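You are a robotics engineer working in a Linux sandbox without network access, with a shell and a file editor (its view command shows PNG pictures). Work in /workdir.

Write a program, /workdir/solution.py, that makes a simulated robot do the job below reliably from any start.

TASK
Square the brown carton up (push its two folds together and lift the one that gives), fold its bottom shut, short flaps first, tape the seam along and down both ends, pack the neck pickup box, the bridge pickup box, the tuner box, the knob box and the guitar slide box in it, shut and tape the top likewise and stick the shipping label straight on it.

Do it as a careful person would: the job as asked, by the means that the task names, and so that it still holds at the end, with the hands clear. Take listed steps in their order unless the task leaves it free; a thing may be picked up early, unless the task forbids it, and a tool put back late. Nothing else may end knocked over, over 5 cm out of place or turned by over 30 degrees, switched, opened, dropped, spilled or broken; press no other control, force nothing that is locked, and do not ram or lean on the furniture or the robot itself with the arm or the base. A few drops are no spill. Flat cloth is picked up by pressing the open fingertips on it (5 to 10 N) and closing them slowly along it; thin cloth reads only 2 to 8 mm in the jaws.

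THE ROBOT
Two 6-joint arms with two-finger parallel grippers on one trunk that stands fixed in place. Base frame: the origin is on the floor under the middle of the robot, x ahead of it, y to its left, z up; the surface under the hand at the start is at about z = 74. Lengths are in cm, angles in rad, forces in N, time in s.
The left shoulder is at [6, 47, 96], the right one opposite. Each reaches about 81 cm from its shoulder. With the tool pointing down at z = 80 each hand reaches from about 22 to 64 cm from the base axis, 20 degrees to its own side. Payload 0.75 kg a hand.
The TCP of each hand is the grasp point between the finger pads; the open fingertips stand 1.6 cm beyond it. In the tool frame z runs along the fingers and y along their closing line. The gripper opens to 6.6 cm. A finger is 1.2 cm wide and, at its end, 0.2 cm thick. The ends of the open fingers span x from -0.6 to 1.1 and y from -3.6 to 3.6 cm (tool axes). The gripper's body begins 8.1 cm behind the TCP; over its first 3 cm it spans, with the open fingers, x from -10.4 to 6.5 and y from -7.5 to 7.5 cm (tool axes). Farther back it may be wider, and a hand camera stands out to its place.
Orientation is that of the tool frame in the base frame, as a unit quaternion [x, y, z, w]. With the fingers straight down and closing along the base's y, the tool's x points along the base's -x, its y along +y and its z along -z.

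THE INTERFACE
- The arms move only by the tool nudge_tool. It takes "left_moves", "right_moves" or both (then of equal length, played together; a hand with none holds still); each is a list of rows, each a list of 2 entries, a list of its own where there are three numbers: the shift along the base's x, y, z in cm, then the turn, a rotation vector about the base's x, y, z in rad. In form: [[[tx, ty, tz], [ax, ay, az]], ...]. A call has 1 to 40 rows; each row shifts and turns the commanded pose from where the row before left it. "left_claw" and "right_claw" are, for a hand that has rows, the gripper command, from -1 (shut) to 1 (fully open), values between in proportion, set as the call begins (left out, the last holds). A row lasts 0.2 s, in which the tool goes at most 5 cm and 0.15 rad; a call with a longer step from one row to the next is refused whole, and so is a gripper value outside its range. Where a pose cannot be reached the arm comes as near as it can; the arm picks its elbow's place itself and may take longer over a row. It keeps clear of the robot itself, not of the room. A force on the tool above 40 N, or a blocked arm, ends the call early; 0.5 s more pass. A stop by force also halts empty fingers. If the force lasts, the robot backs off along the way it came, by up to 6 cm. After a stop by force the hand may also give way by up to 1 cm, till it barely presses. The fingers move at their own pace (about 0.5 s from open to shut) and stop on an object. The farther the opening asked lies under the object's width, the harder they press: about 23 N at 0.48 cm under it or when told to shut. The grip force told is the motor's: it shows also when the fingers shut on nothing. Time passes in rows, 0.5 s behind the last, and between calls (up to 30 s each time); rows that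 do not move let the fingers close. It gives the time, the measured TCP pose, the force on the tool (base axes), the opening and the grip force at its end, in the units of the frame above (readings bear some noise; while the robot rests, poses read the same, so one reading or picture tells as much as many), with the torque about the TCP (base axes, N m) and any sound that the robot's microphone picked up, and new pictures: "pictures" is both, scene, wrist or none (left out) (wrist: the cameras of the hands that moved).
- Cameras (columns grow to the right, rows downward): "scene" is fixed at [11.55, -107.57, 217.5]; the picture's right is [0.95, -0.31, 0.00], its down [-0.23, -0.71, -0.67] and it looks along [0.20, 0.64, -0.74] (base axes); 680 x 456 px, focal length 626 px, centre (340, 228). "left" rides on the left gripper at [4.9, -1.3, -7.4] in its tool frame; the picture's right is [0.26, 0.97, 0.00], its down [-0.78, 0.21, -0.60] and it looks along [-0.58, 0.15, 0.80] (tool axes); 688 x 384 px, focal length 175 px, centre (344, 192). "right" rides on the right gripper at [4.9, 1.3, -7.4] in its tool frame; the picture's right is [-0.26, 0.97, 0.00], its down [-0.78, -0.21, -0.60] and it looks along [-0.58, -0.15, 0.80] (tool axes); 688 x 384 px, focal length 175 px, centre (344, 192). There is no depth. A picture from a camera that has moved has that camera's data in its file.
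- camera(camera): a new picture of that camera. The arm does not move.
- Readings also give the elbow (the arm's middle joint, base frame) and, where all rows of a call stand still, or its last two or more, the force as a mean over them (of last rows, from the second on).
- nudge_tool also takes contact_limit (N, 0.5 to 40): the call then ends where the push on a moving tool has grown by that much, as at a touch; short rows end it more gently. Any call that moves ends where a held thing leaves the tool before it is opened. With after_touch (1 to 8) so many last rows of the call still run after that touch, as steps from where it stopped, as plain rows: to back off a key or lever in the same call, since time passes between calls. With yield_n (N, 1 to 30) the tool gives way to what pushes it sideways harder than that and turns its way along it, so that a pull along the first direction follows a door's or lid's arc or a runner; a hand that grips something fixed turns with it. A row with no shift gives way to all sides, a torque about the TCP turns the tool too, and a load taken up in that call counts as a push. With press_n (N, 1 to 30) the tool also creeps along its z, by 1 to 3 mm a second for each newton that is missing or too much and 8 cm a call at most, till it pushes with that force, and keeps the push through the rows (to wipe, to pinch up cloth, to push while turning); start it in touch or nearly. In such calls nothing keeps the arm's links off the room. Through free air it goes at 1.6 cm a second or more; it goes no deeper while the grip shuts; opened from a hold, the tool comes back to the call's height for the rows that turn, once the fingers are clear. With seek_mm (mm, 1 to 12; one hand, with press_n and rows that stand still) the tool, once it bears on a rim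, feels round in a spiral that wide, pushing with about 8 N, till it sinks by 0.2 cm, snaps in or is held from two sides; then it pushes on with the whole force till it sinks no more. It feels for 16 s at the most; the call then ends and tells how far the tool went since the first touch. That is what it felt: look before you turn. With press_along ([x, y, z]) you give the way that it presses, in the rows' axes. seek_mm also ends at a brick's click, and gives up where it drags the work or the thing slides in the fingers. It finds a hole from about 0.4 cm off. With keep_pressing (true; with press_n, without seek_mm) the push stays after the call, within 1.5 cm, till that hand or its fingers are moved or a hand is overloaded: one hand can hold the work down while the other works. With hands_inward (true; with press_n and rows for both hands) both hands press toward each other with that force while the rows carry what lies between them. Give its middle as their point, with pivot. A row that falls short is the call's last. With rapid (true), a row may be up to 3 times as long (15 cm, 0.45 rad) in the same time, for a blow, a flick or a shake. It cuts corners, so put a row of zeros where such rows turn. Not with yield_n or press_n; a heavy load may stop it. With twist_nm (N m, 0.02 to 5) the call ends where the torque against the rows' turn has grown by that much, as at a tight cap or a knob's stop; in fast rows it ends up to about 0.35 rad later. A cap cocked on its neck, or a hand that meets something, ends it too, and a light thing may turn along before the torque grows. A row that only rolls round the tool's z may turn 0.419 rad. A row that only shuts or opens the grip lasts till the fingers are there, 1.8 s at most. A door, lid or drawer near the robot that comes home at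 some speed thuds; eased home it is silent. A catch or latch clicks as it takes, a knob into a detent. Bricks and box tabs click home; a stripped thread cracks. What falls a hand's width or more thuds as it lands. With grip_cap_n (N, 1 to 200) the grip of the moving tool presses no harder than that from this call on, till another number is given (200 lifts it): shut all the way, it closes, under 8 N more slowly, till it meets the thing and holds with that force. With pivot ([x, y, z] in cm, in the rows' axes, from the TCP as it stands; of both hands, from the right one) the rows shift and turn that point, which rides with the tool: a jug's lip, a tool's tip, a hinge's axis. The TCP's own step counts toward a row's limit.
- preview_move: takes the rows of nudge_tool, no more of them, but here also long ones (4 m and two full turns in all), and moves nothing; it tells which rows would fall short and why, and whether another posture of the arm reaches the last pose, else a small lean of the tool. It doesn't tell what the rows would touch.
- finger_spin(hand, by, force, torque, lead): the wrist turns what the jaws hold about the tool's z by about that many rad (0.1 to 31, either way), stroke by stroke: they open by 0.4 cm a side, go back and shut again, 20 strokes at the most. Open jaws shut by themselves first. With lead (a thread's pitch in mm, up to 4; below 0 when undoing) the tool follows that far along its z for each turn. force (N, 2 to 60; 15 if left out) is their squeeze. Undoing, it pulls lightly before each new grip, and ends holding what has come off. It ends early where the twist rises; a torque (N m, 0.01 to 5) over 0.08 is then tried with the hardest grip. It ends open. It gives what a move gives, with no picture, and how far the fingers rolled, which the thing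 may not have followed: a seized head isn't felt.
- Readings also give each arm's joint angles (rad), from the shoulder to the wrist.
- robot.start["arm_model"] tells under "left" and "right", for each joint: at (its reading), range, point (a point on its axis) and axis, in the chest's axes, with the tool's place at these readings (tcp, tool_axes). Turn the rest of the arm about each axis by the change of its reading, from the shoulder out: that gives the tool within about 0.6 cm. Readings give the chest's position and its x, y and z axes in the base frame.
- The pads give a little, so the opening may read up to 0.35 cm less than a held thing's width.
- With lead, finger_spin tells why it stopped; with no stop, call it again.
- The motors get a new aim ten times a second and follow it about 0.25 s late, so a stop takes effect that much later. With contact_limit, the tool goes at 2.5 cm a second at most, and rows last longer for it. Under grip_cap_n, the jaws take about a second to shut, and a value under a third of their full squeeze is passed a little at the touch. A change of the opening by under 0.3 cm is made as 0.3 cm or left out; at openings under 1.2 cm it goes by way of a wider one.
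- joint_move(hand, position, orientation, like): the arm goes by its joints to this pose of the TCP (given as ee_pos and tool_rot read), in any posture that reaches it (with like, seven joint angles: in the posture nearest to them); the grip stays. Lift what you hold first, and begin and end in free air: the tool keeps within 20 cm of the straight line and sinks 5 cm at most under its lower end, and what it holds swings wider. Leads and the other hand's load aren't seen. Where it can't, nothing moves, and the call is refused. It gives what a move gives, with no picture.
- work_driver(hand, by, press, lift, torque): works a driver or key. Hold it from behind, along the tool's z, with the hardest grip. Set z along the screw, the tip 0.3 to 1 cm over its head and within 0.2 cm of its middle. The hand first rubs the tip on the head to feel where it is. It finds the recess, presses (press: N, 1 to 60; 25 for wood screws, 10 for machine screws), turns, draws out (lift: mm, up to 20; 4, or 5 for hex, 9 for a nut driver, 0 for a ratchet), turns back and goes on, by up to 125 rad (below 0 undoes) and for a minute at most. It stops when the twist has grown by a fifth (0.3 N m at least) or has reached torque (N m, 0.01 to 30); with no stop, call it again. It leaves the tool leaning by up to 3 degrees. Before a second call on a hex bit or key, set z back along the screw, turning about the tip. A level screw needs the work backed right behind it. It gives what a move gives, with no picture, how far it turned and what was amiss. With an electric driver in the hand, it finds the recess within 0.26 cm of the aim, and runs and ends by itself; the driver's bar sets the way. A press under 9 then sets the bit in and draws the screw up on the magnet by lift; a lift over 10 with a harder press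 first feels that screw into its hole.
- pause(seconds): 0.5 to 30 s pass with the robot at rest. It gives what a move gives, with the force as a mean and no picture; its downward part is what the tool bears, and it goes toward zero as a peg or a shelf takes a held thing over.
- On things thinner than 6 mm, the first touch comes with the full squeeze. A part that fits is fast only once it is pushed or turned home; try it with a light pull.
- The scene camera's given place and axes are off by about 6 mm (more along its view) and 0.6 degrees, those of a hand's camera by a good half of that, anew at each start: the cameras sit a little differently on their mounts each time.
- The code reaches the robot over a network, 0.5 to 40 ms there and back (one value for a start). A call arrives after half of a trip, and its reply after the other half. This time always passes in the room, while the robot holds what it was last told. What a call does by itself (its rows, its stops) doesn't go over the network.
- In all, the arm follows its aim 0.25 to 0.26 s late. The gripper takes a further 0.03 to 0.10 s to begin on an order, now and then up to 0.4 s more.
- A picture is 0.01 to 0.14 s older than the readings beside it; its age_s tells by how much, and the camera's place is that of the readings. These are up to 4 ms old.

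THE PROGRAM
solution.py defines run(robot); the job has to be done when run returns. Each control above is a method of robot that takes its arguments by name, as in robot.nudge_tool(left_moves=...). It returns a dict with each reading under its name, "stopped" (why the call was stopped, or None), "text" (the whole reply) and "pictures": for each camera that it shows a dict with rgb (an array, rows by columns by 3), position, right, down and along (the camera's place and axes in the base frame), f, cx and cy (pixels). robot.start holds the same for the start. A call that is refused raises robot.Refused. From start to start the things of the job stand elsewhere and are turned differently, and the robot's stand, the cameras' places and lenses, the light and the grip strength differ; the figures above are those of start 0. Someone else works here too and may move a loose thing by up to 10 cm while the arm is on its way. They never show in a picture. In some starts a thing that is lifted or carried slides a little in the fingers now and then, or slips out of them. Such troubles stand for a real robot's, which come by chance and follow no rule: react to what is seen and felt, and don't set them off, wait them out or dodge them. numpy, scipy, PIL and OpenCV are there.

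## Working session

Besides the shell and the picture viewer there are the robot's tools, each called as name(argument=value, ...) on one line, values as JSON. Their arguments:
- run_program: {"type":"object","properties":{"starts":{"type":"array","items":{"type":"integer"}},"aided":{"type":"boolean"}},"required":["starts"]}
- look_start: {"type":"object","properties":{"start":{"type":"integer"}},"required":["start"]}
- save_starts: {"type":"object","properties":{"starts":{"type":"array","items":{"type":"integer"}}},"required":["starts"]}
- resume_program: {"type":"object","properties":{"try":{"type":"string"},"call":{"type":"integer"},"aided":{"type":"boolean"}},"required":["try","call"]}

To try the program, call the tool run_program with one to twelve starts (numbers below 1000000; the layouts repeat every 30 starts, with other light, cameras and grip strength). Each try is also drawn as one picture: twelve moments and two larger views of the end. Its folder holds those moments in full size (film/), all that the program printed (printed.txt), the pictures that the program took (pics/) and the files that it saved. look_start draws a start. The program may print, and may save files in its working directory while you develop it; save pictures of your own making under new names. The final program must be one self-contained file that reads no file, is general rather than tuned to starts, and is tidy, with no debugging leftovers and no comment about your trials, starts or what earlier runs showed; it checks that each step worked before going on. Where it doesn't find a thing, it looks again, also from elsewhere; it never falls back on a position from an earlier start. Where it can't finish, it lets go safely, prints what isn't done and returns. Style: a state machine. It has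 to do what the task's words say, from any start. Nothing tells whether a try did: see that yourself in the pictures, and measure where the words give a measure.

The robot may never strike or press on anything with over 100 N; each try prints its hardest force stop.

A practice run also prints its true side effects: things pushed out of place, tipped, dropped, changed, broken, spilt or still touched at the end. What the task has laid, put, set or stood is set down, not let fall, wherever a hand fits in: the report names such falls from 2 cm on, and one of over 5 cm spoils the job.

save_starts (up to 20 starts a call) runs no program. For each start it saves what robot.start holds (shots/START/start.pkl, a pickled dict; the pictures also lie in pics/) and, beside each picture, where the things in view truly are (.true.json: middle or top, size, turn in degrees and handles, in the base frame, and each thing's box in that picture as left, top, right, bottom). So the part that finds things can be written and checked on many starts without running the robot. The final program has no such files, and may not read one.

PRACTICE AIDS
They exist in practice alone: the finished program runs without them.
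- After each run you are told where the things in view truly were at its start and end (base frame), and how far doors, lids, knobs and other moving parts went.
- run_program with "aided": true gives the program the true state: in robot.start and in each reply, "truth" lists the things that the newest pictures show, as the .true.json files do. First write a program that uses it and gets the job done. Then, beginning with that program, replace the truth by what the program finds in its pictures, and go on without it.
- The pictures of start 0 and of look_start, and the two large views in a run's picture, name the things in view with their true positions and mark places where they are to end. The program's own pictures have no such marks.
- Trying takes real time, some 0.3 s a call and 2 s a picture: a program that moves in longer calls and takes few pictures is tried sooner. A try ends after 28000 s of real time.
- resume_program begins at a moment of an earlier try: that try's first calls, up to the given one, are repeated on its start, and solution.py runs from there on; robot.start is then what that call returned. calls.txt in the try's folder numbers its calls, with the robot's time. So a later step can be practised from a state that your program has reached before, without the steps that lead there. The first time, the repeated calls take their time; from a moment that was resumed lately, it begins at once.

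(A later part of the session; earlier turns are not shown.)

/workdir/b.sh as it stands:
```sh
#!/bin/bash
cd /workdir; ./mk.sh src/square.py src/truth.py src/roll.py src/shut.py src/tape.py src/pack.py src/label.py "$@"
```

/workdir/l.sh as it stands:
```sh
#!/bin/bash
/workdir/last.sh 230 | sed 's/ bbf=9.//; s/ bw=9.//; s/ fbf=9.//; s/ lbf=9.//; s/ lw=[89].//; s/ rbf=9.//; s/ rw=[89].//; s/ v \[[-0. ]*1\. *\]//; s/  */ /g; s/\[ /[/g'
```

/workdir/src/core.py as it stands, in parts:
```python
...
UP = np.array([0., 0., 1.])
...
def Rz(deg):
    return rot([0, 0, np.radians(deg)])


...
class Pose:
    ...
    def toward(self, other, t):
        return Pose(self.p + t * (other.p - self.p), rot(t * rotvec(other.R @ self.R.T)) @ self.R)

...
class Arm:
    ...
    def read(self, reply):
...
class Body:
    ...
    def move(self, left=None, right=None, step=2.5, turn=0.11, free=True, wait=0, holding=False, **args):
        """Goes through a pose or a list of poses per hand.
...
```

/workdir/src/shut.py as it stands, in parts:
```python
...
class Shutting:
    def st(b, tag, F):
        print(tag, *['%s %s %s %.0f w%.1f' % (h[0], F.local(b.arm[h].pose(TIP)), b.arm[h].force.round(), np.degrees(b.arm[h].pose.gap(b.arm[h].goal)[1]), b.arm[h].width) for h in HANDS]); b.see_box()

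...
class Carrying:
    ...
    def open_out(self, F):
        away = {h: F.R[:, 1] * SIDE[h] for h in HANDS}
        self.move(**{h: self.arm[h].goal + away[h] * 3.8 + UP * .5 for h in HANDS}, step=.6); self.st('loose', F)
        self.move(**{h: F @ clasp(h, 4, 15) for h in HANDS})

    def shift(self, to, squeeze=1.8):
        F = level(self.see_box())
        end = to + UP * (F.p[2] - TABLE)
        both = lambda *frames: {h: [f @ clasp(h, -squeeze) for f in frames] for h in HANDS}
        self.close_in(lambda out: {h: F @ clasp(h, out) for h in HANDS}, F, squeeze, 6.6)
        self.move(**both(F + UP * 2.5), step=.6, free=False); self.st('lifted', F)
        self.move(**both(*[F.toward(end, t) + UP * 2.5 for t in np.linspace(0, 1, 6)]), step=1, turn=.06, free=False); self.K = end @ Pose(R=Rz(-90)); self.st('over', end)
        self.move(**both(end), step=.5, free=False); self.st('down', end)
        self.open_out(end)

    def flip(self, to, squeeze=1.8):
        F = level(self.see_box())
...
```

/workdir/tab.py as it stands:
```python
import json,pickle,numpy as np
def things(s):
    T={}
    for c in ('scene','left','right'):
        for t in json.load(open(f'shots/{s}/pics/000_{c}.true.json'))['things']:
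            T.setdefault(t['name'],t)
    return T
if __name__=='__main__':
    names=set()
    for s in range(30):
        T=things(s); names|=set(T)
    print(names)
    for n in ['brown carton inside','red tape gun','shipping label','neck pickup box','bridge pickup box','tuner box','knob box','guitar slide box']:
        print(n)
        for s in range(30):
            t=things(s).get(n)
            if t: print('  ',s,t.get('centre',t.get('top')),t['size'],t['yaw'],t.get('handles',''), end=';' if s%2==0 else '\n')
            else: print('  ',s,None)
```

```bash
cd /workdir && cat src/pack.py src/label.py src/t1.py mock.py
```

```text
FLOOR = -4.5
ITEMS = {'neck pickup box': (8.5, 5, 3.6), 'bridge pickup box': (8.5, 5, 3.6), 'tuner box': (9, 5.2, 3.4),
         'knob box': (5.5, 5, 2.6), 'guitar slide box': (7.2, 3, 3)}
# Per box: the hand, what it lies on, and (y, lean) where it goes down and where it ends.
BERTHS = {'neck pickup box': ('left', 0, (-1, 6), (-3.5, 10)), 'bridge pickup box': ('left', 0, (3.5, 0), (-1.5, 7)),
          'tuner box': ('left', 0, (5.3, -5), (4.8, -3)), 'knob box': ('left', 3.5, (4, 0), (4, 0)),
          'guitar slide box': ('right', 3.6, (-2, 0), (-2, 0))}
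PITCH = 8


def grid(lo, hi, n):
    return np.stack(np.meshgrid(*[np.linspace(a, b, n) for a, b in zip(lo, hi)]), -1).reshape(-1, 3)


def hand_points(width):
    """Points on the outside of a hand, in the tool frame."""
    fingers = [(.25 + x * (.6 + 2.4 * t), s * (width / 2 + .2 + 3.4 * t), 1.6 - 9.7 * t)
               for t in np.linspace(0, 1, 14) for x in (-1, 0, 1) for s in (-1, 1)]
    return np.vstack([fingers, grid((-2.5, -7.5, -11), (2.5, 7.5, -8.1), 5), grid((-10.4, -2.5, -14), (7, 2.5, -8), 5)])


def clearance(points, frame, size):
    """The least distance of the points from a box."""
    out = np.abs(frame.local(points)) - np.divide(size, 2)
    return (np.linalg.norm(np.maximum(out, 0), axis=1) + np.minimum(out.max(1), 0)).min()


def on_short(side, angle, r=6., off=.5):
    """A point just outside the left (1) or right (-1) short flap when it is folded by `angle`."""
    return vec(0, side * 11.15, 4.7) + Rx(side * angle) @ vec(0, side * off, r)


def back_off(pose, by):
    return pose - pose.R[:, 2] * by


class Packing:
    def splay(self):
        F = level(self.see_box())
        short = lambda h, a, up=0: F @ place(on_short(SIDE[h], a, 6, -.6) + UP * up + (-1.5, 0, 0), tool(0, 5))
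        for h in HANDS:
            self.swing(h, short(h, 0, 6) + F.R[:, 1] * SIDE[h] * 3, 1, **{h + '_claw': -1})
        F = level(self.see_box())
        self.reach(**{h: [short(h, 14, 5), short(h, 14)] for h in HANDS}); self.st('in', F)
        self.move(**{h: [short(h, a) for a in (0, -20, -40, -60, -85)] for h in HANDS}, step=.8, free=False); self.st('shorts', F)
        self.move(**{h: [short(h, -50, 1), short(h, -20, 5)] for h in HANDS}, step=1.5); self.st('free', F)
        F = level(self.see_box())
        turn = {'left': (-1, tool(-90, 42)), 'right': (1, tool(75, 46))}
        long = lambda h, a, up=0: F @ place(on_long(turn[h][0], a, -.8 * (h == 'right') * (a < -10), 6.3, -.6) + UP * up, turn[h][1])
        self.reach(**{h: [long(h, 12, 6), long(h, 12)] for h in HANDS}); self.st('in', F)
        self.move(**{h: [long(h, a) for a in (0, -20, -40, -60, -80, -100 - 8 * (h == 'right'))] for h in HANDS}, step=.8, free=False); self.st('longs', F)
        self.move(**{h: [long(h, -60, 1), long(h, -40, 7)] for h in HANDS}, step=1.5); self.st('free', F)
        self.travel(95, **REST); self.see_box()

    def plan_grasp(self, arm, item, size, obstacles):
        """The plainest grasp of a box that is in reach and clear of the obstacles: the tool pose and its pitch."""
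        length, width, height = size
        points = hand_points(min(6.6, width + 2))
        out = heading(item.p - arm.shoulder)
        ways = [(turn, along, pitch, lean) for turn in (0, 180) for along in np.linspace(-1, 1, 5) * (length / 2 - 1.9)
                for pitch in (-4, 2, 8, 14, 20, 32, 45) for lean in range(-24, 25, 6)]
        best = None
        for turn, along, pitch, lean in ways:
            twist = abs(wrap(item.yaw + turn - out))
            cost = twist / 60 + along ** 2 / 2 + ((pitch - PITCH) / 6) ** 2 + (lean / 8) ** 2
            if twist > 115 or best and cost > best[0]:
                continue
            hold = Pose(item.p, Rz(item.yaw + turn)) @ Pose((along, 0, height / 2 - .1 - abs(lean) / 40 - abs(pitch - PITCH) / 50),
                                                            Rx(lean) @ tool(0, pitch))
            if min(arm.margin(hold), arm.margin(hold + UP * 4), arm.margin(back_off(hold, 8))) < .08:
                continue
            swept = np.vstack([back_off(hold, by)(points) for by in (0, 2, 4)])
            cost += 15 * max(0, 1.4 - min(clearance(swept, *box) for box in obstacles)) ** 2 * 2
            if not best or cost < best[0]:
                best = cost, hold, pitch, along, lean
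        if not best:
            raise Failed('a box is out of reach')
        print('grasp', best[0], best[2:])
        return best[1:3]

    def pack(self, name):
        hand, under, down, end = BERTHS[name]
        arm, (length, width, height) = self.arm[hand], ITEMS[name]
        obstacles = self.obstacles(name)
        I = self.see_item(name)
        hold, pitch = self.plan_grasp(arm, I, ITEMS[name], obstacles)
        self.travel(90, **{hand: back_off(hold, 8), hand + '_claw': claw(width + 2)})
        for _ in range(4):
            self.reach(**{hand: back_off(hold, 3.5)}, step=1.5)
            was, I = I, self.see_item(name, hand)
            if np.linalg.norm(was.p - I.p) < .6:
                hold += I.p - was.p
                break
            hold, pitch = self.plan_grasp(arm, I, ITEMS[name], obstacles)
            self.move(**{hand: [back_off(arm.goal, 4.5), back_off(hold, 8)]})
        self.move(**{hand: hold}, step=1)
        self.grip(**{hand: 0}); sh(self, hand, 'got')
        self.move(**{hand: [hold + UP * 1.5, back_off(hold, 8)]}, holding=True)
        F = level(self.see_box())
        at = lambda y, lean, up: F @ Pose((1, y, FLOOR + under + height - .1 + up), Rx(-SIDE[hand] * lean) @ tool(0, PITCH))
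        above = at(SIDE[hand] * 3.5, 4, 15.5 - under)
        self.travel(93.5, **{hand: above}, holding=True)
        self.reach(**{hand: [at(*down, 8 - under), at(*down, 4.5 - under / 2)]}, holding=True); self.where(name, F)
        self.move(**{hand: [at(*down, 1), at(*end, 1)]}, step=.6, free=False, holding=True); self.where(name, F); sh(self, hand, 'slid', F=F)
        self.press(hand, 5, rows=6); sh(self, hand, 'set', F=F)
        self.grip(**{hand: width + .8})
        self.move(**{hand: [at(*end, 2.5), at(end[0] * .6, end[1], 8 - under), above]}, step=1.5)
        self.where(None, level(self.see_box()), hand)

    def gather(self):
        F = level(self.see_box())

        def sweep(x, y, z):
            far = tool(np.interp(x, (9, 15), (78, 66)), 44)
            return {'left': F @ place((-x, max(y, -7), z), tool(-90, 30)), 'right': F @ place((x + np.interp(x, (9, 15), (.8, 0)), y, z), far)}
        both = lambda *steps: {h: [sweep(*a)[h] for a in steps] for h in HANDS}
        self.travel(92, **sweep(17, -12, 12.5), left_claw=-1, right_claw=-1)
        self.move(**both((17, -12, 8.3))); self.st('under', F)
        self.move(**both((15, -8.5, 8.3), (11.5, -7, 10), (8.2, -6, 11)), step=.8, free=False); self.st('15', F)
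        self.move(**both((13, -6.5, 11), (13, -6.5, 15)), step=1.5); self.st('free', F)
        self.travel(95, **{h: F @ prod(h, 19, 16) for h in HANDS}); self.st('free', F)


def nip(y, z, lean):
    """The left hand with its fingers closing upright, pointing along +y and `lean` degrees down."""
    return place((0, y, z), tool(90, 90 - lean, 90))


class Labelling:
    def lab(b, tag, F, *cams):
        for c in cams: look(b, c)
        t = things(b, 'scene').get('shipping label')
        print(tag, b.reply['time_s'], 'tip', F.local(b.left.pose(TIP)), b.left.force.round(), b.left.width, t and (F.local(t['centre']), wrap(t['yaw'] - F.yaw, 180), t['tilt'], t['foot_top_z']))

    def peel(self):
        L = self.see_label()
        self.swing('left', L @ nip(-9, 6, 25), -1, left_claw=claw(3))
        self.reach(left=L @ nip(-7.5, 0, 12))
        self.reach(left=L @ nip(-4.1, 0, 12), step=.8)
        self.grip(left=0, wait=6)
        self.move(left=L @ nip(-5.5, .5, 12), step=.4, free=False)
        self.move(left=L @ nip(-9, 2, 12), step=.6, free=False)
        self.move(left=L @ nip(-13, 7, 12), step=1, free=False); self.lab('pull', L, 'left')

    def stick(self):
        F = level(self.see_box()); X = -3.6
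        arc = lambda a, lean=22: F @ Pose((X, 0, 5.2), Rz(180)) @ nip(5.7 - 9.85 * np.cos(np.radians(a)), 9.85 * np.sin(np.radians(a)), lean)
        self.move(left=self.left.goal + UP * 4)
        self.sweep('left', self.left.joints(self.left.goal, self.left.q), self.left.joints(arc(38) + UP * 3, vec(0, 0, 0, 1, -1, 1))); self.lab('over', F, 'left')
        self.reach(left=arc(38) + UP * 1); self.lab('over', F)
        self.move(left=arc(30), step=.6); self.lab(30, F)
        self.move(left=arc(18), step=.6); self.lab(18, F)
        self.move(left=[arc(10), arc(4)], step=.6); self.lab(4, F, 'left')
        dab = lambda x, y, z=5.4: F @ place((X + x, y, z), tool(75, 40))
        self.travel(92, right=dab(0, -3, 7), right_claw=-1); self.lab('right', F, 'right')
        self.press('right', 8, keep=True); self.lab('pressed', F); print(self.heard())
        self.move(left=arc(4) + UP * .5, left_claw=claw(1.2), wait=3); self.lab('open', F, 'right')
        self.move(left=arc(4) + UP * .6 + F.R[:, 1] * 4, step=.6); self.lab('out', F, 'right')
        self.move(left=self.left.goal + F.R @ vec(0, 8, 6)); self.lab('away', F, 'right', 'left')
        self.rub('right', dab(0, 5), 6, step=.5); self.lab('rubbed', F)
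        self.move(right=[dab(0, 4, 8), dab(0, -10, 14)]); self.lab('done', F, 'right')
        self.travel(95, right=REST['right']); self.lab('done', F); self.see_box()
class Job(Truth,Squaring,Turning,Shutting,Carrying,Taping,Packing,Labelling,Body): pass
def run(robot):
    self=b=Job(robot); b.K=STATION@Pose((0,0,ON_BOTTOM),Rz(-90))
    try:
        b.shift(Pose((42,10,TABLE),Rz(20))); b.swing('right',REST['right'],1); b.peel(); b.stick()
    except (Failed,AssertionError) as e: print('FAILED',repr(e)); b.see_box()
"""kinematic stand-in for the robot: catches python errors and unreachable poses"""
import sys,os,pickle,runpy,numpy as np,json,copy
from scipy.spatial.transform import Rotation as Rot
s=int(sys.argv[1]) if len(sys.argv)>1 else 0
st=pickle.load(open(f'/workdir/shots/{s}/start.pkl','rb'))
from tab import things
if len(sys.argv)>2: st['right_ee_pos']=[35,-15,92]
os.chdir('/workdir'); TR=list(things(s).values())
os.makedirs('/tmp/mock',exist_ok=True); os.chdir('/tmp/mock')
sys.path.insert(0,'/workdir'); import geo,kin
for h in ('left','right'):
    e=os.environ.get(h[0].upper()+'Q')
    if e:
        A=geo.Arm(h); q=np.array(eval(e)); P=A.forward(q); st[h+'_ee_pos']=P.p.tolist(); st[h+'_tool_rot']=Rot.from_matrix(P.R).as_quat().tolist(); st[h+'_joint angles']=np.insert(q*A.signs,2,0).tolist()
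G=runpy.run_path('/workdir/solution.py',init_globals={'MOCK':True})
W=set()
def warn(n,h,k,*a):
    if (n,h,k) not in W: W.add((n,h,k)); import traceback; print('mock:',k,h,[f'{f.name}:{f.lineno}' for f in traceback.extract_stack() if 'solution' in f.filename][1:3],*a)
class R:
    class Refused(Exception): pass
    def __init__(s):
        s.o=dict(st); s.o['truth']=TR; s.start=dict(s.o); s.n=0; s.q={}
    def nudge_tool(s,**k):
        n=0; seq={h:[geo.Pose(s.o[h+'_ee_pos'],Rot.from_quat(s.o[h+'_tool_rot']).as_matrix())] for h in ('left','right')}
        for h in ('left','right'):
            if h+'_claw' in k: s.o[h+'_grip_width']=(k[h+'_claw']+1)*3.3
            if h+'_moves' not in k: continue
            p=np.array(s.o[h+'_ee_pos']);M=Rot.from_quat(s.o[h+'_tool_rot']); n=len(k[h+'_moves']); assert 0<n<=40
            for t,a in k[h+'_moves']:
                assert np.linalg.norm(t)<=5 and np.linalg.norm(a)<=.15,('row',h,t,a)
                p=p+t;M=Rot.from_rotvec(a)*M
                P=geo.Pose(p,M.as_matrix()); seq[h].append(P); A=geo.Arm(h); w=s.o[h+'_grip_width']; q0=s.q.get(h,np.delete(s.o[h+'_joint angles'],2)*A.signs); q=A.joints(P,q0)
                if q is None: warn(s.n,h,'reach',p); continue
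                s.q[h]=q
                if min((q-A.LOW).min(),(A.HIGH-q).min())<.08 or q[2]<.42: warn(s.n,h,'limit',p,q)
                if abs(q-q0).max()>.45: warn(s.n,h,'fast joint',p,q)
                if geo.plat(P,w,16,83)<1.5: warn(s.n,h,'platform',p,geo.plat(P,w,16,83))
            s.o[h+'_ee_pos']=p.tolist();s.o[h+'_tool_rot']=M.as_quat().tolist()
            A=G['Arm'](h);P=G['Pose'](p,M.as_matrix());q=A.joints(P,np.delete(s.o[h+'_joint angles'],2)*A.signs)
            q=s.q.get(h)
            if q is not None: s.o[h+'_joint angles']=np.insert(q*A.signs,2,0).tolist()
        d=min(kin.dist(*[kin.cloud(h,seq[h][min(i,len(seq[h])-1)],s.o[h+'_grip_width']) for h in seq]) for i in range(0,n+1,2))
        if d<3: warn(s.n,'both','arms',round(d,1))
        s.n+=1;s.o['time_s']+=.5+.2*n; s.o['text']='';s.o['stopped']=None
        return dict(s.o)
    def joint_move(s,hand,position,orientation,like):
        s.o[hand+'_ee_pos']=position; s.o[hand+'_tool_rot']=orientation; s.o[hand+'_joint angles']=like; s.q[hand]=np.delete(like,2)*geo.Arm(hand).signs; s.n+=1; s.o['time_s']+=4
        return dict(s.o)
    def camera(s,camera): return dict(pictures={camera:st['pictures'][camera]},truth=TR,text='')
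    def preview_move(s,**k): return dict(text='')
    def pause(s,seconds): return dict(s.o)
r=R();G['run'](r);os.system('grep FAILED log.txt');print('mock ok',r.n,'calls',round(r.o['time_s']),'s')
```

```bash
cd /workdir && ls runs | tail -12 && ls runs/100_start7 && cat runs/100_start7/log.txt 2>/dev/null | tail -30; cat last.sh mk.sh util.py tab.py mont.py; cat runs/100_start7/calls.txt | tail -15
```

```text
089_start7
090_start7
091_start7
092_start7
093_start7
094_start7
095_start7
096_start7
097_start7
098_start7
099_start7
100_start7
calls.txt
film
film.png
log.txt
pics
printed.txt
solution.py
BOX t 790.2 [ 42.22 -16.71  79.21] u [ 0.58 -0.81  0.  ] v [0. 0. 1.] btf=90 bw=90 ftf=90 ltf=90 lw=90 rtf=90 rw=90
clasp l [-0.31 10.1   2.65] [-9. 16.  5.] 1 w6.6 r [ -0.54 -12.86   3.35] [20. -9. -6.] 4 w6.6
BOX t 806.4 [ 42.75 -18.06  79.21] u [ 0.58 -0.82  0.  ] v [-0.  0.  1.] btf=90 bw=90 ftf=90 ltf=90 lw=90 rtf=90 rw=90
lifted l [-0.52 10.12  4.3 ] [ -1.   0. -10.] 2 w6.6 r [ -0.7  -12.74   5.05] [ 21.  -8. -12.] 3 w6.6
BOX t 807.9 [ 42.83 -18.31  80.12] u [ 0.57 -0.82  0.06] v [-0.02  0.07  1.  ] btf=90 bw=90 ftf=90 ltf=90 lw=90 rtf=90 rw=90
over l [0.32 9.96 5.81] [  5.   2. -10.] 1 w6.6 r [  1.52 -12.97   4.91] [ -9. -16.   2.] 3 w6.6
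BOX t 814.7 [43.15  8.89 80.17] u [ 0.37 -0.93 -0.  ] v [0.11 0.04 0.99] btf=90 bw=90 ftf=90 ltf=90 lw=90 rtf=90 rw=90
STOP stopped in row 5 (left hand): the force on the tool passed its limit at 40 N (the readings
FAILED Failed('stopped in row 5 (left hand): the force on the tool passed its limit at 40 N (the readings are from after the stop); the commanded pose is now the measured one')
BOX t 816.7 [43.61  9.04 79.23] u [ 0.35 -0.94  0.  ] v [0. 0. 1.] btf=90 bw=90 ftf=90 ltf=90 lw=90 rtf=90 rw=90
#!/bin/bash
# last.sh [cols] : logs of the newest run number
n=$(ls /workdir/runs | sort | tail -1 | cut -c1-3); date
for d in /workdir/runs/${n}_*; do echo $d; cut -c1-${1:-170} $(find $d -name log.txt) | grep -v "stops so far"; done
#!/bin/bash
cd /workdir; cat src/core.py src/dev.py "$@" > solution.py; python3 -m py_compile solution.py
import numpy as np, json, cv2
from PIL import Image
exec(open('/workdir/src/xbase.py').read()); exec(open('/workdir/src/xkin.py').read())
def load(f):
    f=f[:-4] if f.endswith('.png') else f
    c={k:(np.array(v) if isinstance(v,list) else v) for k,v in json.load(open(f+'.json')).items()}
    c['rgb']=np.array(Image.open(f+'.png').convert('RGB')); return c
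def proj(c,P):
    d=np.asarray(P,float)-c['position']; z=d@c['along']
    return np.stack([c['cx']+c['f']*(d@c['right'])/z,c['cy']+c['f']*(d@c['down'])/z],-1)
def back(c,u,v,z):
    d=c['along']+c['right']*(u-c['cx'])/c['f']+c['down']*(v-c['cy'])/c['f']
    return c['position']+d*(z-c['position'][2])/d[2]
def rect(c,o,yaw,z,xr,yr,k=25,grid=True):
    xs=np.arange(xr[0],xr[1],1/k); ys=np.arange(yr[1],yr[0],-1/k)
    X,Y=np.meshgrid(xs,ys); P=np.stack([X,Y,0*X],-1)@Rz(yaw).T+[o[0],o[1],z]
    uv=(proj(c,P)-.5).astype(np.float32); im=cv2.remap(c['rgb'],uv[...,0],uv[...,1],cv2.INTER_CUBIC)
    if grid:
        for x in range(int(xr[0]),int(xr[1])):
            for y in range(int(yr[0]),int(yr[1])):
                cv2.circle(im,(int((x-xr[0])*k),int((yr[1]-y)*k)),2 if x%5==0 and y%5==0 else 1,(0,0,255) if x or y else (0,255,0),-1)
    return im
import json,pickle,numpy as np
def things(s):
    T={}
    for c in ('scene','left','right'):
        for t in json.load(open(f'shots/{s}/pics/000_{c}.true.json'))['things']:
            T.setdefault(t['name'],t)
    return T
if __name__=='__main__':
    names=set()
    for s in range(30):
        T=things(s); names|=set(T)
    print(names)
    for n in ['brown carton inside','red tape gun','shipping label','neck pickup box','bridge pickup box','tuner box','knob box','guitar slide box']:
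        print(n)
        for s in range(30):
            t=things(s).get(n)
            if t: print('  ',s,t.get('centre',t.get('top')),t['size'],t['yaw'],t.get('handles',''), end=';' if s%2==0 else '\n')
            else: print('  ',s,None)
import sys
from PIL import Image, ImageDraw
def mont(files,out,cols=2,scale=1.0,crop=None):
    ims=[Image.open(f).convert('RGB') for f in files]
    if crop: ims=[i.crop(crop) for i in ims]
    ims=[i.resize((int(i.width*scale),int(i.height*scale)),Image.LANCZOS) for i in ims]
    w=max(i.width for i in ims);h=max(i.height for i in ims)
    W=Image.new('RGB',(w*cols,h*((len(ims)+cols-1)//cols)))
    for k,i in enumerate(ims):
        ImageDraw.Draw(i).text((3,3),files[k].split('/')[-1][:-4],fill=(255,255,0))
        W.paste(i,(w*(k%cols),h*(k//cols)))
    W.save(out)
if __name__=='__main__':
    import argparse
    a=argparse.ArgumentParser(); a.add_argument('files',nargs='+'); a.add_argument('-c',type=int,default=2); a.add_argument('-s',type=float,default=1); a.add_argument('-k'); a.add_argument('-o',default='/workdir/pics/v.png')
    a=a.parse_args(); mont(a.files,a.o,a.c,a.s,tuple(map(int,a.k.split(','))) if a.k else None)
535 790.2 s camera
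536 793.6 s nudge_tool
537 795.4 s joint_move
538 796.7 s nudge_tool
539 802.8 s nudge_tool
540 803.9 s nudge_tool
541 804.7 s nudge_tool
542 806.4 s nudge_tool
543 806.4 s camera
544 807.9 s nudge_tool
545 807.9 s camera
546 814.7 s nudge_tool
547 814.7 s camera
548 816.7 s nudge_tool
549 816.7 s camera
```

```bash
cd /workdir && python3 - <<'E'
import re
s=open('src/shut.py').read()
s=s.replace("def shift(self, to, squeeze=1.8):","def shift(self, to, lift=2.5, rest=0., squeeze=1.8):")
s=s.replace("self.move(**both(F + UP * 2.5), step=.6, free=False); self.st('lifted', F)","self.move(**both(F + UP * lift), step=.6, free=False); self.st('lifted', F)")
s=s.replace("F.toward(end, t) + UP * 2.5 for t","F.toward(end, t) + UP * lift for t")
s=s.replace("self.move(**both(end), step=.5, free=False); self.st('down', end)\n        self.open_out(end)\n\n    def flip","self.move(**both(end + UP * rest), step=.5, free=False); self.st('down', end)\n        self.open_out(end)\n\n    def flip")
open('src/shut.py','w').write(s)
s=open('src/t1.py').read()
s=s.replace("Rz(20)));","Rz(20)),1.2,.8);")
open('src/t1.py','w').write(s)
E
./b.sh src/t1.py; cat src/t1.py
```

```text
class Job(Truth,Squaring,Turning,Shutting,Carrying,Taping,Packing,Labelling,Body): pass
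def run(robot):
    self=b=Job(robot); b.K=STATION@Pose((0,0,ON_BOTTOM),Rz(-90))
    try:
        b.shift(Pose((42,10,TABLE),Rz(20)),1.2,.8); b.swing('right',REST['right'],1); b.peel(); b.stick()
    except (Failed,AssertionError) as e: print('FAILED',repr(e)); b.see_box()
```

resume_program(try="099_start7", call=534, aided=true)

```text
start 7: the program ran to its end; ended at 875 s after 71 calls; force stops 0; side effects: none; picture: runs/101_start7/film.png
truly, at the start (base frame, cm): neck pickup box middle [34.3, 33.8, 75.8], turned -113.0 degrees; brown carton inside top [44.3, 14.0, 82.3], turned -90.0 degrees; bridge pickup box middle [49.5, 39.4, 75.8], turned 130.0 degrees; tuner box middle [37.9, 51.3, 75.7], turned 65.0 degrees; knob box middle [52.6, 52.6, 75.3], turned -135.0 degrees; guitar slide box middle [56.0, -43.1, 75.5], turned 74.0 degrees; shipping label middle [59.3, 38.0, 81.5], turned -90.0 degrees; brown carton back bottom flap middle [39.7, -2.0, 75.1], turned to 0.0 degrees (shut 90.0, open 0.0); brown carton right bottom flap middle [40.1, -5.0, 74.5], turned to -0.0 degrees (shut 90.0, open 0.0); brown carton front bottom flap middle [39.7, 14.0, 74.2], turned to 0.0 degrees (shut 90.0, open 0.0); brown carton left bottom flap middle [40.1, 17.0, 74.8], turned to 0.0 degrees (shut 90.0, open 0.0); brown carton back wall middle [48.8, -2.0, 75.1], turned to 178.0 degrees (shut 90.0, open 0.0); brown carton right wall middle [48.8, -5.0, 74.5], turned to 2.0 degrees (shut 90.0, open 0.0); brown carton left wall middle [48.8, 17.0, 74.8], turned to 2.0 degrees (shut 90.0, open 0.0); brown carton back top flap middle [57.9, -2.0, 75.1], turned to 0.0 degrees (shut 90.0, open 0.0); brown carton right top flap middle [57.5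, -5.0, 74.5], turned to -0.0 degrees (shut 90.0, open 0.0)
truly, at the end (base frame, cm): brown carton middle [51.0, 12.4, 79.2], turned -71.0 degrees; shipping label middle [40.2, 9.1, 84.6], turned -160.0 degrees; brown carton left top flap middle [41.0, 16.5, 83.9], turned to 89.8 degrees (shut 90.0, open 0.0); brown carton left wall middle [39.7, 20.4, 79.2], turned to 89.7 degrees (shut 90.0, open 0.0); brown carton back top flap middle [39.4, 8.4, 84.3], turned to 90.1 degrees (shut 90.0, open 0.0); brown carton front top flap middle [47.2, 11.1, 84.3], turned to 90.1 degrees (shut 90.0, open 0.0); brown carton back wall middle [35.5, 7.1, 79.2], turned to 90.3 degrees (shut 90.0, open 0.0); brown carton right top flap middle [45.6, 3.0, 83.9], turned to 89.8 degrees (shut 90.0, open 0.0); brown carton right wall middle [46.9, -0.8, 79.2], turned to 89.7 degrees (shut 90.0, open 0.0); red tape gun middle [52.2, -64.0, 76.9], turned -49.0 degrees; label feeder middle [61.9, 38.0, 77.7], turned -90.0 degrees
truly, parts that move: brown carton back bottom flap turns from 90 (shut) to 0 (open) degrees: 0 at the start, 0 to 90 on the way, 90 at the end; brown carton right bottom flap turns from 90 (shut) to 0 (open) degrees: -0 at the start, -0 to -0 on the way, -0 at the end; brown carton front bottom flap turns from 90 (shut) to 0 (open) degrees: 0 at the start, 0 to 90 on the way, 90 at the end; brown carton left bottom flap turns from 90 (shut) to 0 (open) degrees: 0 at the start, 0 to 89.7 on the way, 89.7 at the end; brown carton back wall turns from 90 (shut) to 0 (open) degrees: 178 at the start, 90.3 to 178 on the way, 90.3 at the end; brown carton right wall turns from 90 (shut) to 0 (open) degrees: 2 at the start, 2 to 89.7 on the way, 89.7 at the end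; brown carton left wall turns from 90 (shut) to 0 (open) degrees: 2 at the start, 2 to 89.7 on the way, 89.7 at the end; brown carton back top flap turns from 90 (shut) to 0 (open) degrees: 0 at the start, 0 to 90.1 on the way, 90.1 at the end
```

```bash
cd /workdir && ./l.sh; ls runs/101_start7/pics | grep png
```

```text
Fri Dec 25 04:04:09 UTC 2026
/workdir/runs/101_start7
BOX t 790.2 [42.22 -16.71 79.21] u [0.58 -0.81 0. ] btf=90 ftf=90 ltf=90 rtf=90
clasp l [-0.37 9.84 3.3 ] [-16. 32. 14.] 0 w6.6 r [-0.41 -13.12 3.38] [21. -11. -7.] 4 w6.6
BOX t 807.1 [42.88 -18.25 79.21] u [0.58 -0.81 0. ] btf=90 ftf=90 ltf=90 rtf=90
lifted l [-0.6 10.1 3.18] [-1. 1. -10.] 2 w6.6 r [-0.61 -12.81 3.87] [21. -9. -12.] 4 w6.6
BOX t 808.2 [42.73 -18.2 79.45] u [0.57 -0.82 0.02] v [-0.01 0.02 1. ] btf=90 ftf=90 ltf=90 rtf=90
over l [0.38 9.96 4.48] [4. 3. -10.] 1 w6.6 r [1.43 -12.98 3.61] [-10. -15. 2.] 3 w6.6
BOX t 815.0 [43.64 9.01 79.24] u [0.35 -0.94 0. ] btf=90 ftf=90 ltf=90 rtf=90
down l [0.46 10. 4.49] [-12. 12. 12.] 1 w6.6 r [1.54 -12.89 3.58] [-13. -19. 7.] 2 w6.6
BOX t 815.8 [43.68 9.08 79.23] u [0.36 -0.93 0. ] btf=90 ftf=90 ltf=90 rtf=90
loose l [-0. 13.03 5.11] [5. -2. -8.] 0 w6.6 r [0.04 -13.42 4.17] [13. 8. -8.] 0 w6.6
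BOX t 817.7 [43.22 9.35 79.21] u [0.33 -0.94 -0. ] btf=90 ftf=90 ltf=90 rtf=90
pull 841.2 tip [-0. -12.9 7. ] [4. -2. -10.] 0.0 (array([-0. , -9.4, 4.7]), -1.4210854715202004e-14, 29, [83.7, 88.7])
BOX t 841.2 [43.24 9.35 79.23] u [0.33 -0.94 -0. ] btf=90 ftf=90 rtf=90
over 845.1 tip [-3.67 2.3 13.87] [-6. 5. 1.] 0.0 (array([-3.13, -0.64, 11.07]), 1.4960142670714163, 38, [87.0, 93.6])
over 845.9 tip [-3.58 2.01 12.31] [-6. 3. 3.] 0.0 (array([-3.01, -0.9 , 9.47]), 1.4960142670714163, 39, [85.4, 92.0])
30 847.2 tip [-3.62 2.77 10.32] [1. -1. 3.] 0.0 (array([-3.07, -0.45, 7.97]), 1.4960142670714163, 31, [84.5, 90.0])
18 848.6 tip [-3.62 3.63 8.27] [2. -1. 4.] 0.0 (array([-3.12, -0.01, 6.97]), 1.4960142670714163, 18, [84.5, 88.0])
4 850.1 tip [-3.56 4. 6.35] [-1. -0. 7.] 0.0 (array([-3.05, 0.18, 5.97]), 0.49601426707141627, 1, [84.5, 86.0])
right 856.1 tip [-3.56 4.01 6.33] [1. -2. 7.] 0.0 (array([-3.05, 0.18, 5.97]), 0.49601426707141627, 1, [84.5, 86.0])
pressed 859.0 tip [-3.56 4.02 6.3 ] [-2. -0. 6.] 0.0 (array([-3.15, 0.21, 5.97]), 0.49601426707141627, 0, [84.5, 85.9])

open 860.3 tip [-3.56 4.03 6.37] [6. -4. -5.] 1.17 (array([-3.11, 0.31, 5.67]), 0.49601426707141627, 0, [84.5, 85.4])
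out 862.3 tip [-3.68 8.32 6.35] [6. -3. -8.] 1.2 (array([-3.11, 0.31, 5.37]), 0.49601426707141627, 0, [84.5, 84.7])
away 863.7 tip [-3.55 16.33 12.09] [7. -2. -5.] 1.2 (array([-3.11, 0.31, 5.37]), 0.49601426707141627, 0, [84.5, 84.7])
rubbed 867.5 tip [-3.7 16.39 12.07] [4. -2. -5.] 1.2 (array([-2.95, 0.78, 5.37]), 0.49601426707141627, 0, [84.5, 84.7])
done 869.8 tip [-3.72 16.39 12.1 ] [3. -0. -5.] 1.2 (array([-2.95, 0.78, 5.37]), 0.49601426707141627, 0, [84.5, 84.7])
done 874.8 tip [-3.74 16.41 12.12] [3. -2. -5.] 1.2 (array([-2.95, 0.78, 5.37]), 0.49601426707141627, 0, [84.5, 84.7])
BOX t 874.8 [43.26 9.77 79.22] u [0.32 -0.95 0. ] btf=90 ftf=90 ltf=90 rtf=90
604_scene.png
605_scene.png
614_scene.png
616_scene.png
618_scene.png
620_scene.png
622_scene.png
625_scene.png
637_left.png
638_scene.png
639_scene.png
642_left.png
643_scene.png
645_scene.png
647_scene.png
649_scene.png
651_left.png
652_scene.png
654_right.png
655_scene.png
657_scene.png
659_right.png
660_scene.png
662_right.png
663_scene.png
665_right.png
666_left.png
667_scene.png
669_scene.png
671_right.png
672_scene.png
674_scene.png
675_scene.png
```

View /workdir/runs/101_start7/film.png

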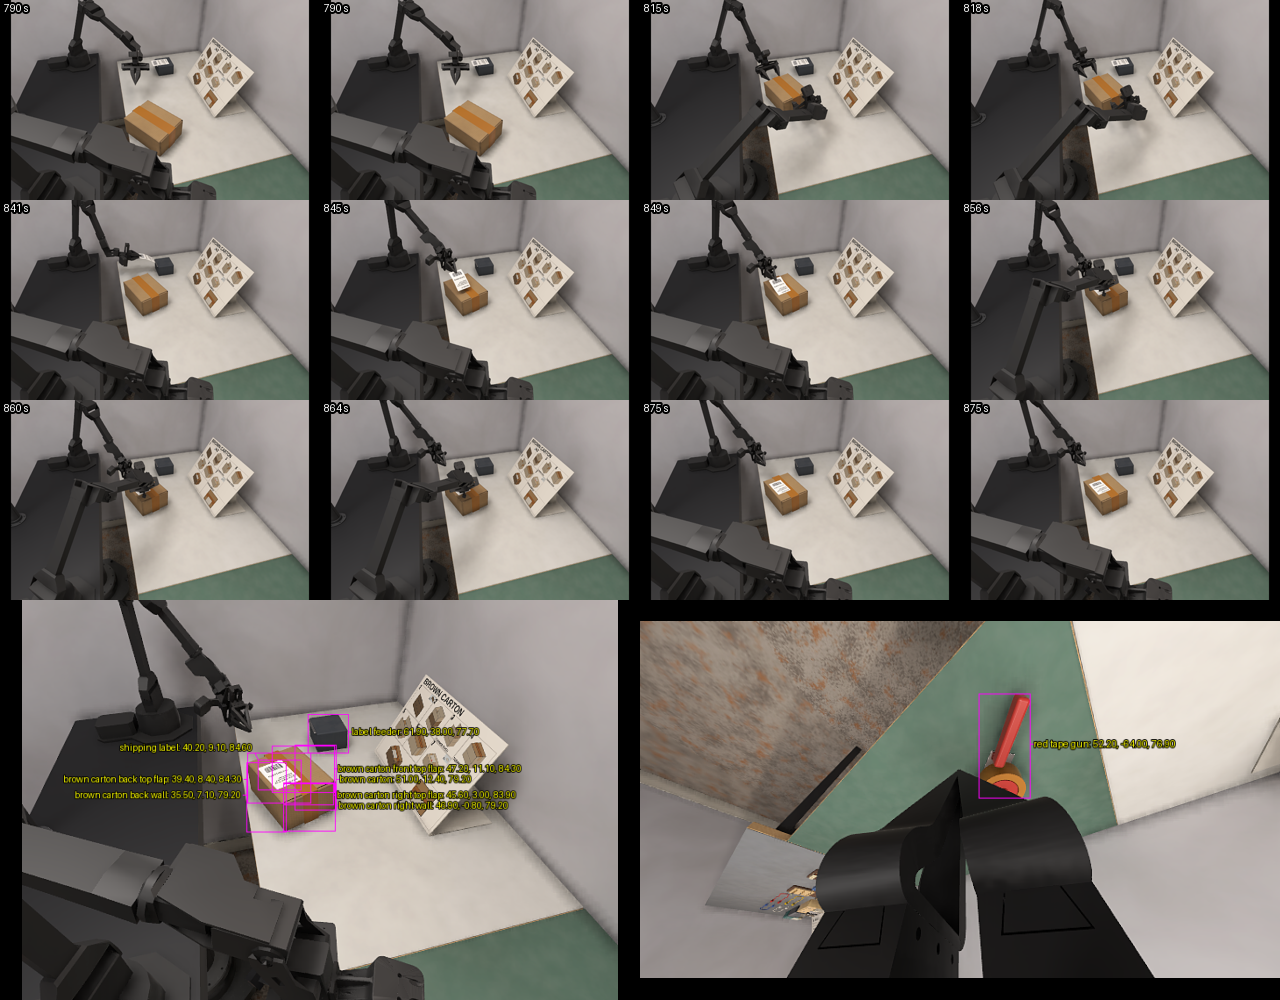

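```bash
cd /workdir && python3 mont.py runs/101_start7/pics/{637_left,642_left,654_right,662_right,666_left,671_right}.png -c 2 -s 1
```

```text
(no output)
```

View /workdir/pics/v.png

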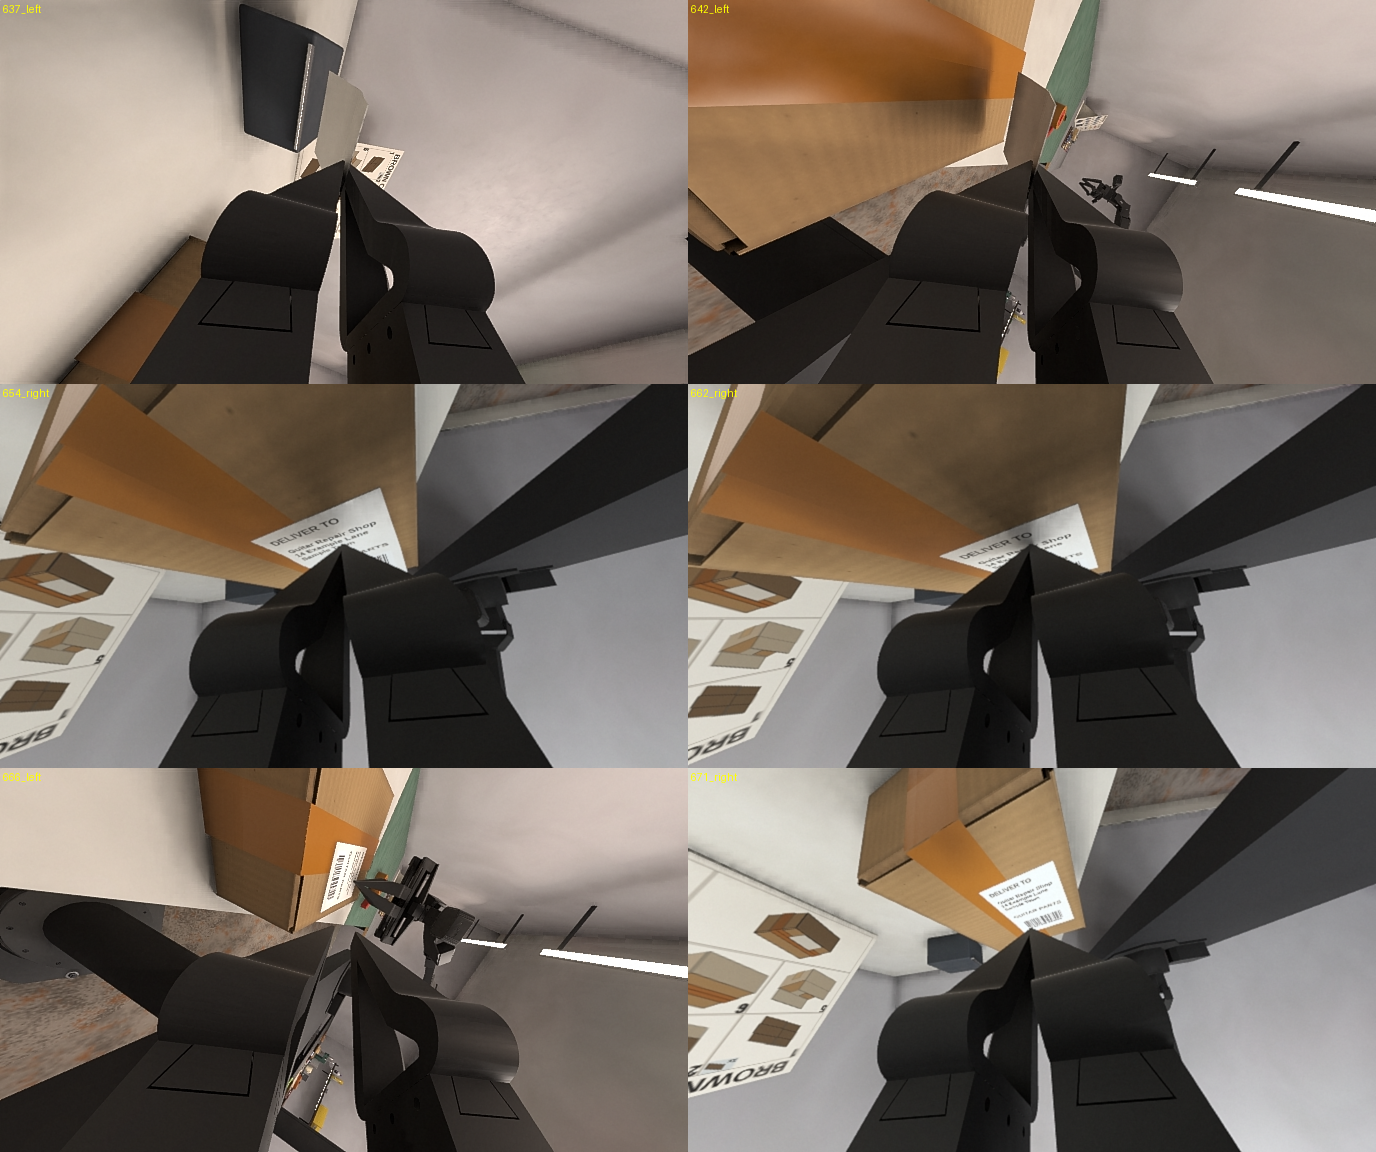

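```bash
cd /workdir && cat top.py; cat src/t2.py src/t3.py; grep -l "stand_up" src/*.py runs/*/solution.py | tail -3; for r in 038 040 076 081 087 090 091 094 097 099; do echo "== $r"; sed -n '/^class Job/,$p' runs/${r}_start7/solution.py; done
```

```text
from util import *
import sys
ims=[]
for s in range(int(sys.argv[1]),int(sys.argv[2])):
    c=load(f'shots/{s}/pics/000_scene')
    k=3
    im=rect(c,(0,0),-90,74,(-70,55),(15,95),k,False)
    # rows: x from 15 (top) ... flip so x up
    for x in range(20,95,10):
        for y in range(-50,70,10):
            cv2.circle(im,(int((70-y)*k),int((95-x)*k)),2 if (x==50 and y==0) else 1,(0,0,255),-1)
    cv2.putText(im,str(s),(3,14),0,.5,(255,0,0),2)
    ims.append(im)
rows=[np.hstack(ims[i:i+4]+[ims[0]*0]*(4-len(ims[i:i+4]))) for i in range(0,len(ims),4)]
Image.fromarray(np.vstack(rows)).save('pics/v.png')
GRIP=place((-4.6,-1.76,-.9),tool(0,40,180),(0,0,0))
def run(robot):
    b=Job(robot); b.K=Pose((42.4,-7.9,87.1),Rz(-87)); b.see_gun=lambda:PARK
    try:
        F=level(b.see_box()); off=vec(1.9,-1.5,0.4)
        def cal(tag,*c):
            o=tg(b,tag,F,*c); print('   ',b.right.q)
            if o is not None: off[:]=o-(.3,0,0)
        at=lambda y,z,lean:F@gunpose(vec(0,y,z)-off,lean,-90)@GRIP
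        b.move(right=[at(-7.5,8,-10),at(-7.5,7,-15)],step=.6); cal('low')
        b.press('right',5,rows=8); cal('touch')
        b.rub('right',at(-3.5,6.4,-15),5,step=.3); cal('along'); b.see_box()
        L=b.left.goal
        hold=F@place((-6,6,5.3),tool(-20,52))
        b.move(left=[L+UP*2,L+vec(-2,4,3),hold+UP*2],left_claw=-1); b.see_box(); look(b,'left')
        b.press('left',12,keep=True); b.see_box(); look(b,'left')
        b.rub('right',at(2,6.4,-15),5,step=.3); cal('along','left','scene')
        b.move(right=[at(3,7.4,-15),at(10,7.4,-15)],step=.4); cal('loose','left','scene'); b.see_box()
        b.move(right=[at(14,7,-15),at(19,6,-15)],step=.4); cal('beyond','left','scene'); b.see_box()
        for L in (-30,-40,-50):
            b.move(right=at(19.3,5.5,L),free=False); cal('tip %d'%L,'left','scene')
        b.move(right=at(21,4,-50),step=.4); cal('pull','left','scene'); b.see_box()
        b.move(right=[at(21,12,-40),at(0,16,-20)],step=.8); cal('away','left','scene'); b.see_box()
    except (Failed,AssertionError) as e: print('FAILED',repr(e)); b.see_box()
GRIP=place((-4.6,-1.76,-.9),tool(0,40,180),(0,0,0))
def run(robot):
    b=Job(robot); b.K=Pose((42.4,-7.9,87.1),Rz(-87)); b.see_gun=lambda:PARK
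    try:
        F=level(b.see_box()); off=vec(2,-.2,0.9)
        at=lambda y,z,lean:F@gunpose(vec(0,y,z)-off,lean,-90)@GRIP
        b.move(right=[at(18.5,8.5,-22),at(10,12,-20),at(0,13,-15),at(-15,13,-15)]); b.see_box()
        L=b.left.goal
        b.move(left=[L+vec(-1,0,3),L+vec(-4,12,6)])
        for az in (-50,-90):
            b.move(left=F@aim('left',vec(0,11.3,3),17,tool(az,20,0),px=(344,100))); look(b,'left','scene')
    except (Failed,AssertionError) as e: print('FAILED',repr(e)); b.see_box()
runs/099_start7/solution.py
runs/100_start7/solution.py
runs/101_start7/solution.py
== 038
class Job(Truth,Squaring,Body): pass
def run(robot):
    b=Job(robot)
    try:
        b.take_gun(); b.lay_gun(PARK)
        b.carry_flat(); b.open_tube(); b.see_box()
    except (Failed,AssertionError) as e: print('FAILED',repr(e)); ang(b)
== 040
class Job(Truth,Squaring,Turning,Body): pass
def run(robot):
    b=Job(robot)
    try:
        b.open_tube(); b.roll(Pose((45,0,0)),13.1); b.fold_short()
    except (Failed,AssertionError) as e: print('FAILED',repr(e)); ang(b)
== 076
class Job(Truth,Squaring,Turning,Shutting,Taping,Body): pass
def run(robot):
    b=Job(robot); b.K=Pose((53,3,82.3),Rz(-90)); b.see_gun=lambda:PARK
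    try:
        T=Pose((42,0,TABLE+ON_SKIRT))
        b.stand_up(T,-25); b.let_go(T); b.tuck(); b.slide(STATION)
    except (Failed,AssertionError) as e: print('FAILED',repr(e)); b.see_box()
== 081
class Job(Truth,Squaring,Turning,Shutting,Carrying,Taping,Body): pass
def run(robot):
    b=Job(robot); b.K=Pose((53,3,82.3),Rz(-90)); b.see_gun=lambda:PARK
    try:
        T=Pose((42,0,TABLE+ON_SKIRT))
        b.K=T@Pose(R=Rz(-90)); b.tuck(); b.shift(STATION); b.hold_shut(); b.wield(); b.tape()
        b.move(left=[b.left.goal+UP*4,b.left.goal+vec(-4,14,6)]); F=level(b.see_box())
        b.move(left=F@aim('left',vec(0,11.3,3),17,tool(-100,25,0),px=(344,100))); look(b,'left','scene')
    except (Failed,AssertionError) as e: print('FAILED',repr(e)); b.see_box()
== 087
class Job(Truth,Squaring,Turning,Shutting,Carrying,Taping,Body): pass
def run(robot):
    b=Job(robot); b.K=Pose((53,3,82.3),Rz(-90)); b.see_gun=lambda:PARK
    try:
        T=Pose((42,0,TABLE+ON_SKIRT))
        b.K=T@Pose(R=Rz(-90)); b.shift(STATION); b.hold_shut(); b.wield(); b.tape()
        b.move(left=[b.left.goal+UP*4,b.left.goal+vec(-4,14,6)]); b.rest_gun(PARK); b.see_box(); b.flip(MIDDLE); b.see_box()
    except (Failed,AssertionError) as e: print('FAILED',repr(e)); b.see_box()
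== 090
class Job(Truth,Squaring,Turning,Shutting,Carrying,Taping,Body): pass
def run(robot):
    self=b=Job(robot); b.K=STATION@Pose((0,0,ON_SKIRT),Rz(-90)); F=level(b.see_box()); b.off=vec(.9,.3,.5)
    at = lambda y, z, lean: F @ gun_at(vec(0, y, z) - self.off, lean) @ WIELD
    try:
        self.move(right=[at(15.5, -.5, 54), at(16, 11, 35)], step=1); print(self.heard())
        self.move(right=[at(5, 11, 0), at(-18, 10, -45)]); look(b,'left','scene')
        b.move(left=[b.left.goal+UP*4,b.left.goal+vec(-4,14,6)]); b.rest_gun(PARK); b.see_box(); b.flip(MIDDLE); b.see_box()
    except (Failed,AssertionError) as e: print('FAILED',repr(e)); b.see_box()
== 091
class Job(Truth,Squaring,Turning,Shutting,Carrying,Taping,Packing,Body): pass
def run(robot):
    self=b=Job(robot); b.K=STATION@Pose((0,0,ON_SKIRT),Rz(-90))
    try:
        b.flip(MIDDLE+(-1,0,0)); b.K=MIDDLE@Pose((0,0,ON_BOTTOM),Rz(-90)); b.splay()
        for n in ITEMS:
            b.pack(n)
            if n=='knob box': b.move(left=REST['left'])
    except (Failed,AssertionError) as e: print('FAILED',repr(e)); b.see_box()
== 094
class Job(Truth,Squaring,Turning,Shutting,Carrying,Taping,Packing,Body): pass
def run(robot):
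    self=b=Job(robot); b.K=MIDDLE@Pose((0,0,ON_BOTTOM),Rz(-90))
    try:
        self.travel(95,right=REST['right'])
        for n in list(ITEMS)[1:]:
            b.pack(n)
            if n=='knob box': b.travel(93,left=REST['left'])
        b.travel(93,right=REST['right'])
        b.gather()
    except (Failed,AssertionError) as e: print('FAILED',repr(e)); b.see_box()
== 097
class Job(Truth,Squaring,Turning,Shutting,Carrying,Taping,Packing,Body): pass
def run(robot):
    self=b=Job(robot); b.K=MIDDLE@Pose((0,0,ON_BOTTOM),Rz(-90))
    try:
        b.gather(); b.tuck(3.5,4); b.shift(STATION); b.K=STATION@Pose((0,0,ON_BOTTOM),Rz(-90)); b.hold_shut()
    except (Failed,AssertionError) as e: print('FAILED',repr(e)); b.see_box()
== 099
class Job(Truth,Squaring,Turning,Shutting,Carrying,Taping,Packing,Labelling,Body): pass
def run(robot):
    self=b=Job(robot); b.K=STATION@Pose((0,0,ON_BOTTOM),Rz(-90))
    if MOCK: b.see_gun=lambda:PARK
    try:
        b.press('left',16,keep=True,rows=4); b.swing('right',REST['right'],1); b.wield(); b.tape()
        b.move(left=[b.left.goal+UP*4,b.left.goal+vec(-4,14,6)]); b.rest_gun(PARK); b.travel(95,right=REST['right']); b.see_box(); b.peel()
    except (Failed,AssertionError) as e: print('FAILED',repr(e)); b.see_box()
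```

```bash
cd /workdir && python3 top.py 0 30
```

```text
(no output)
```

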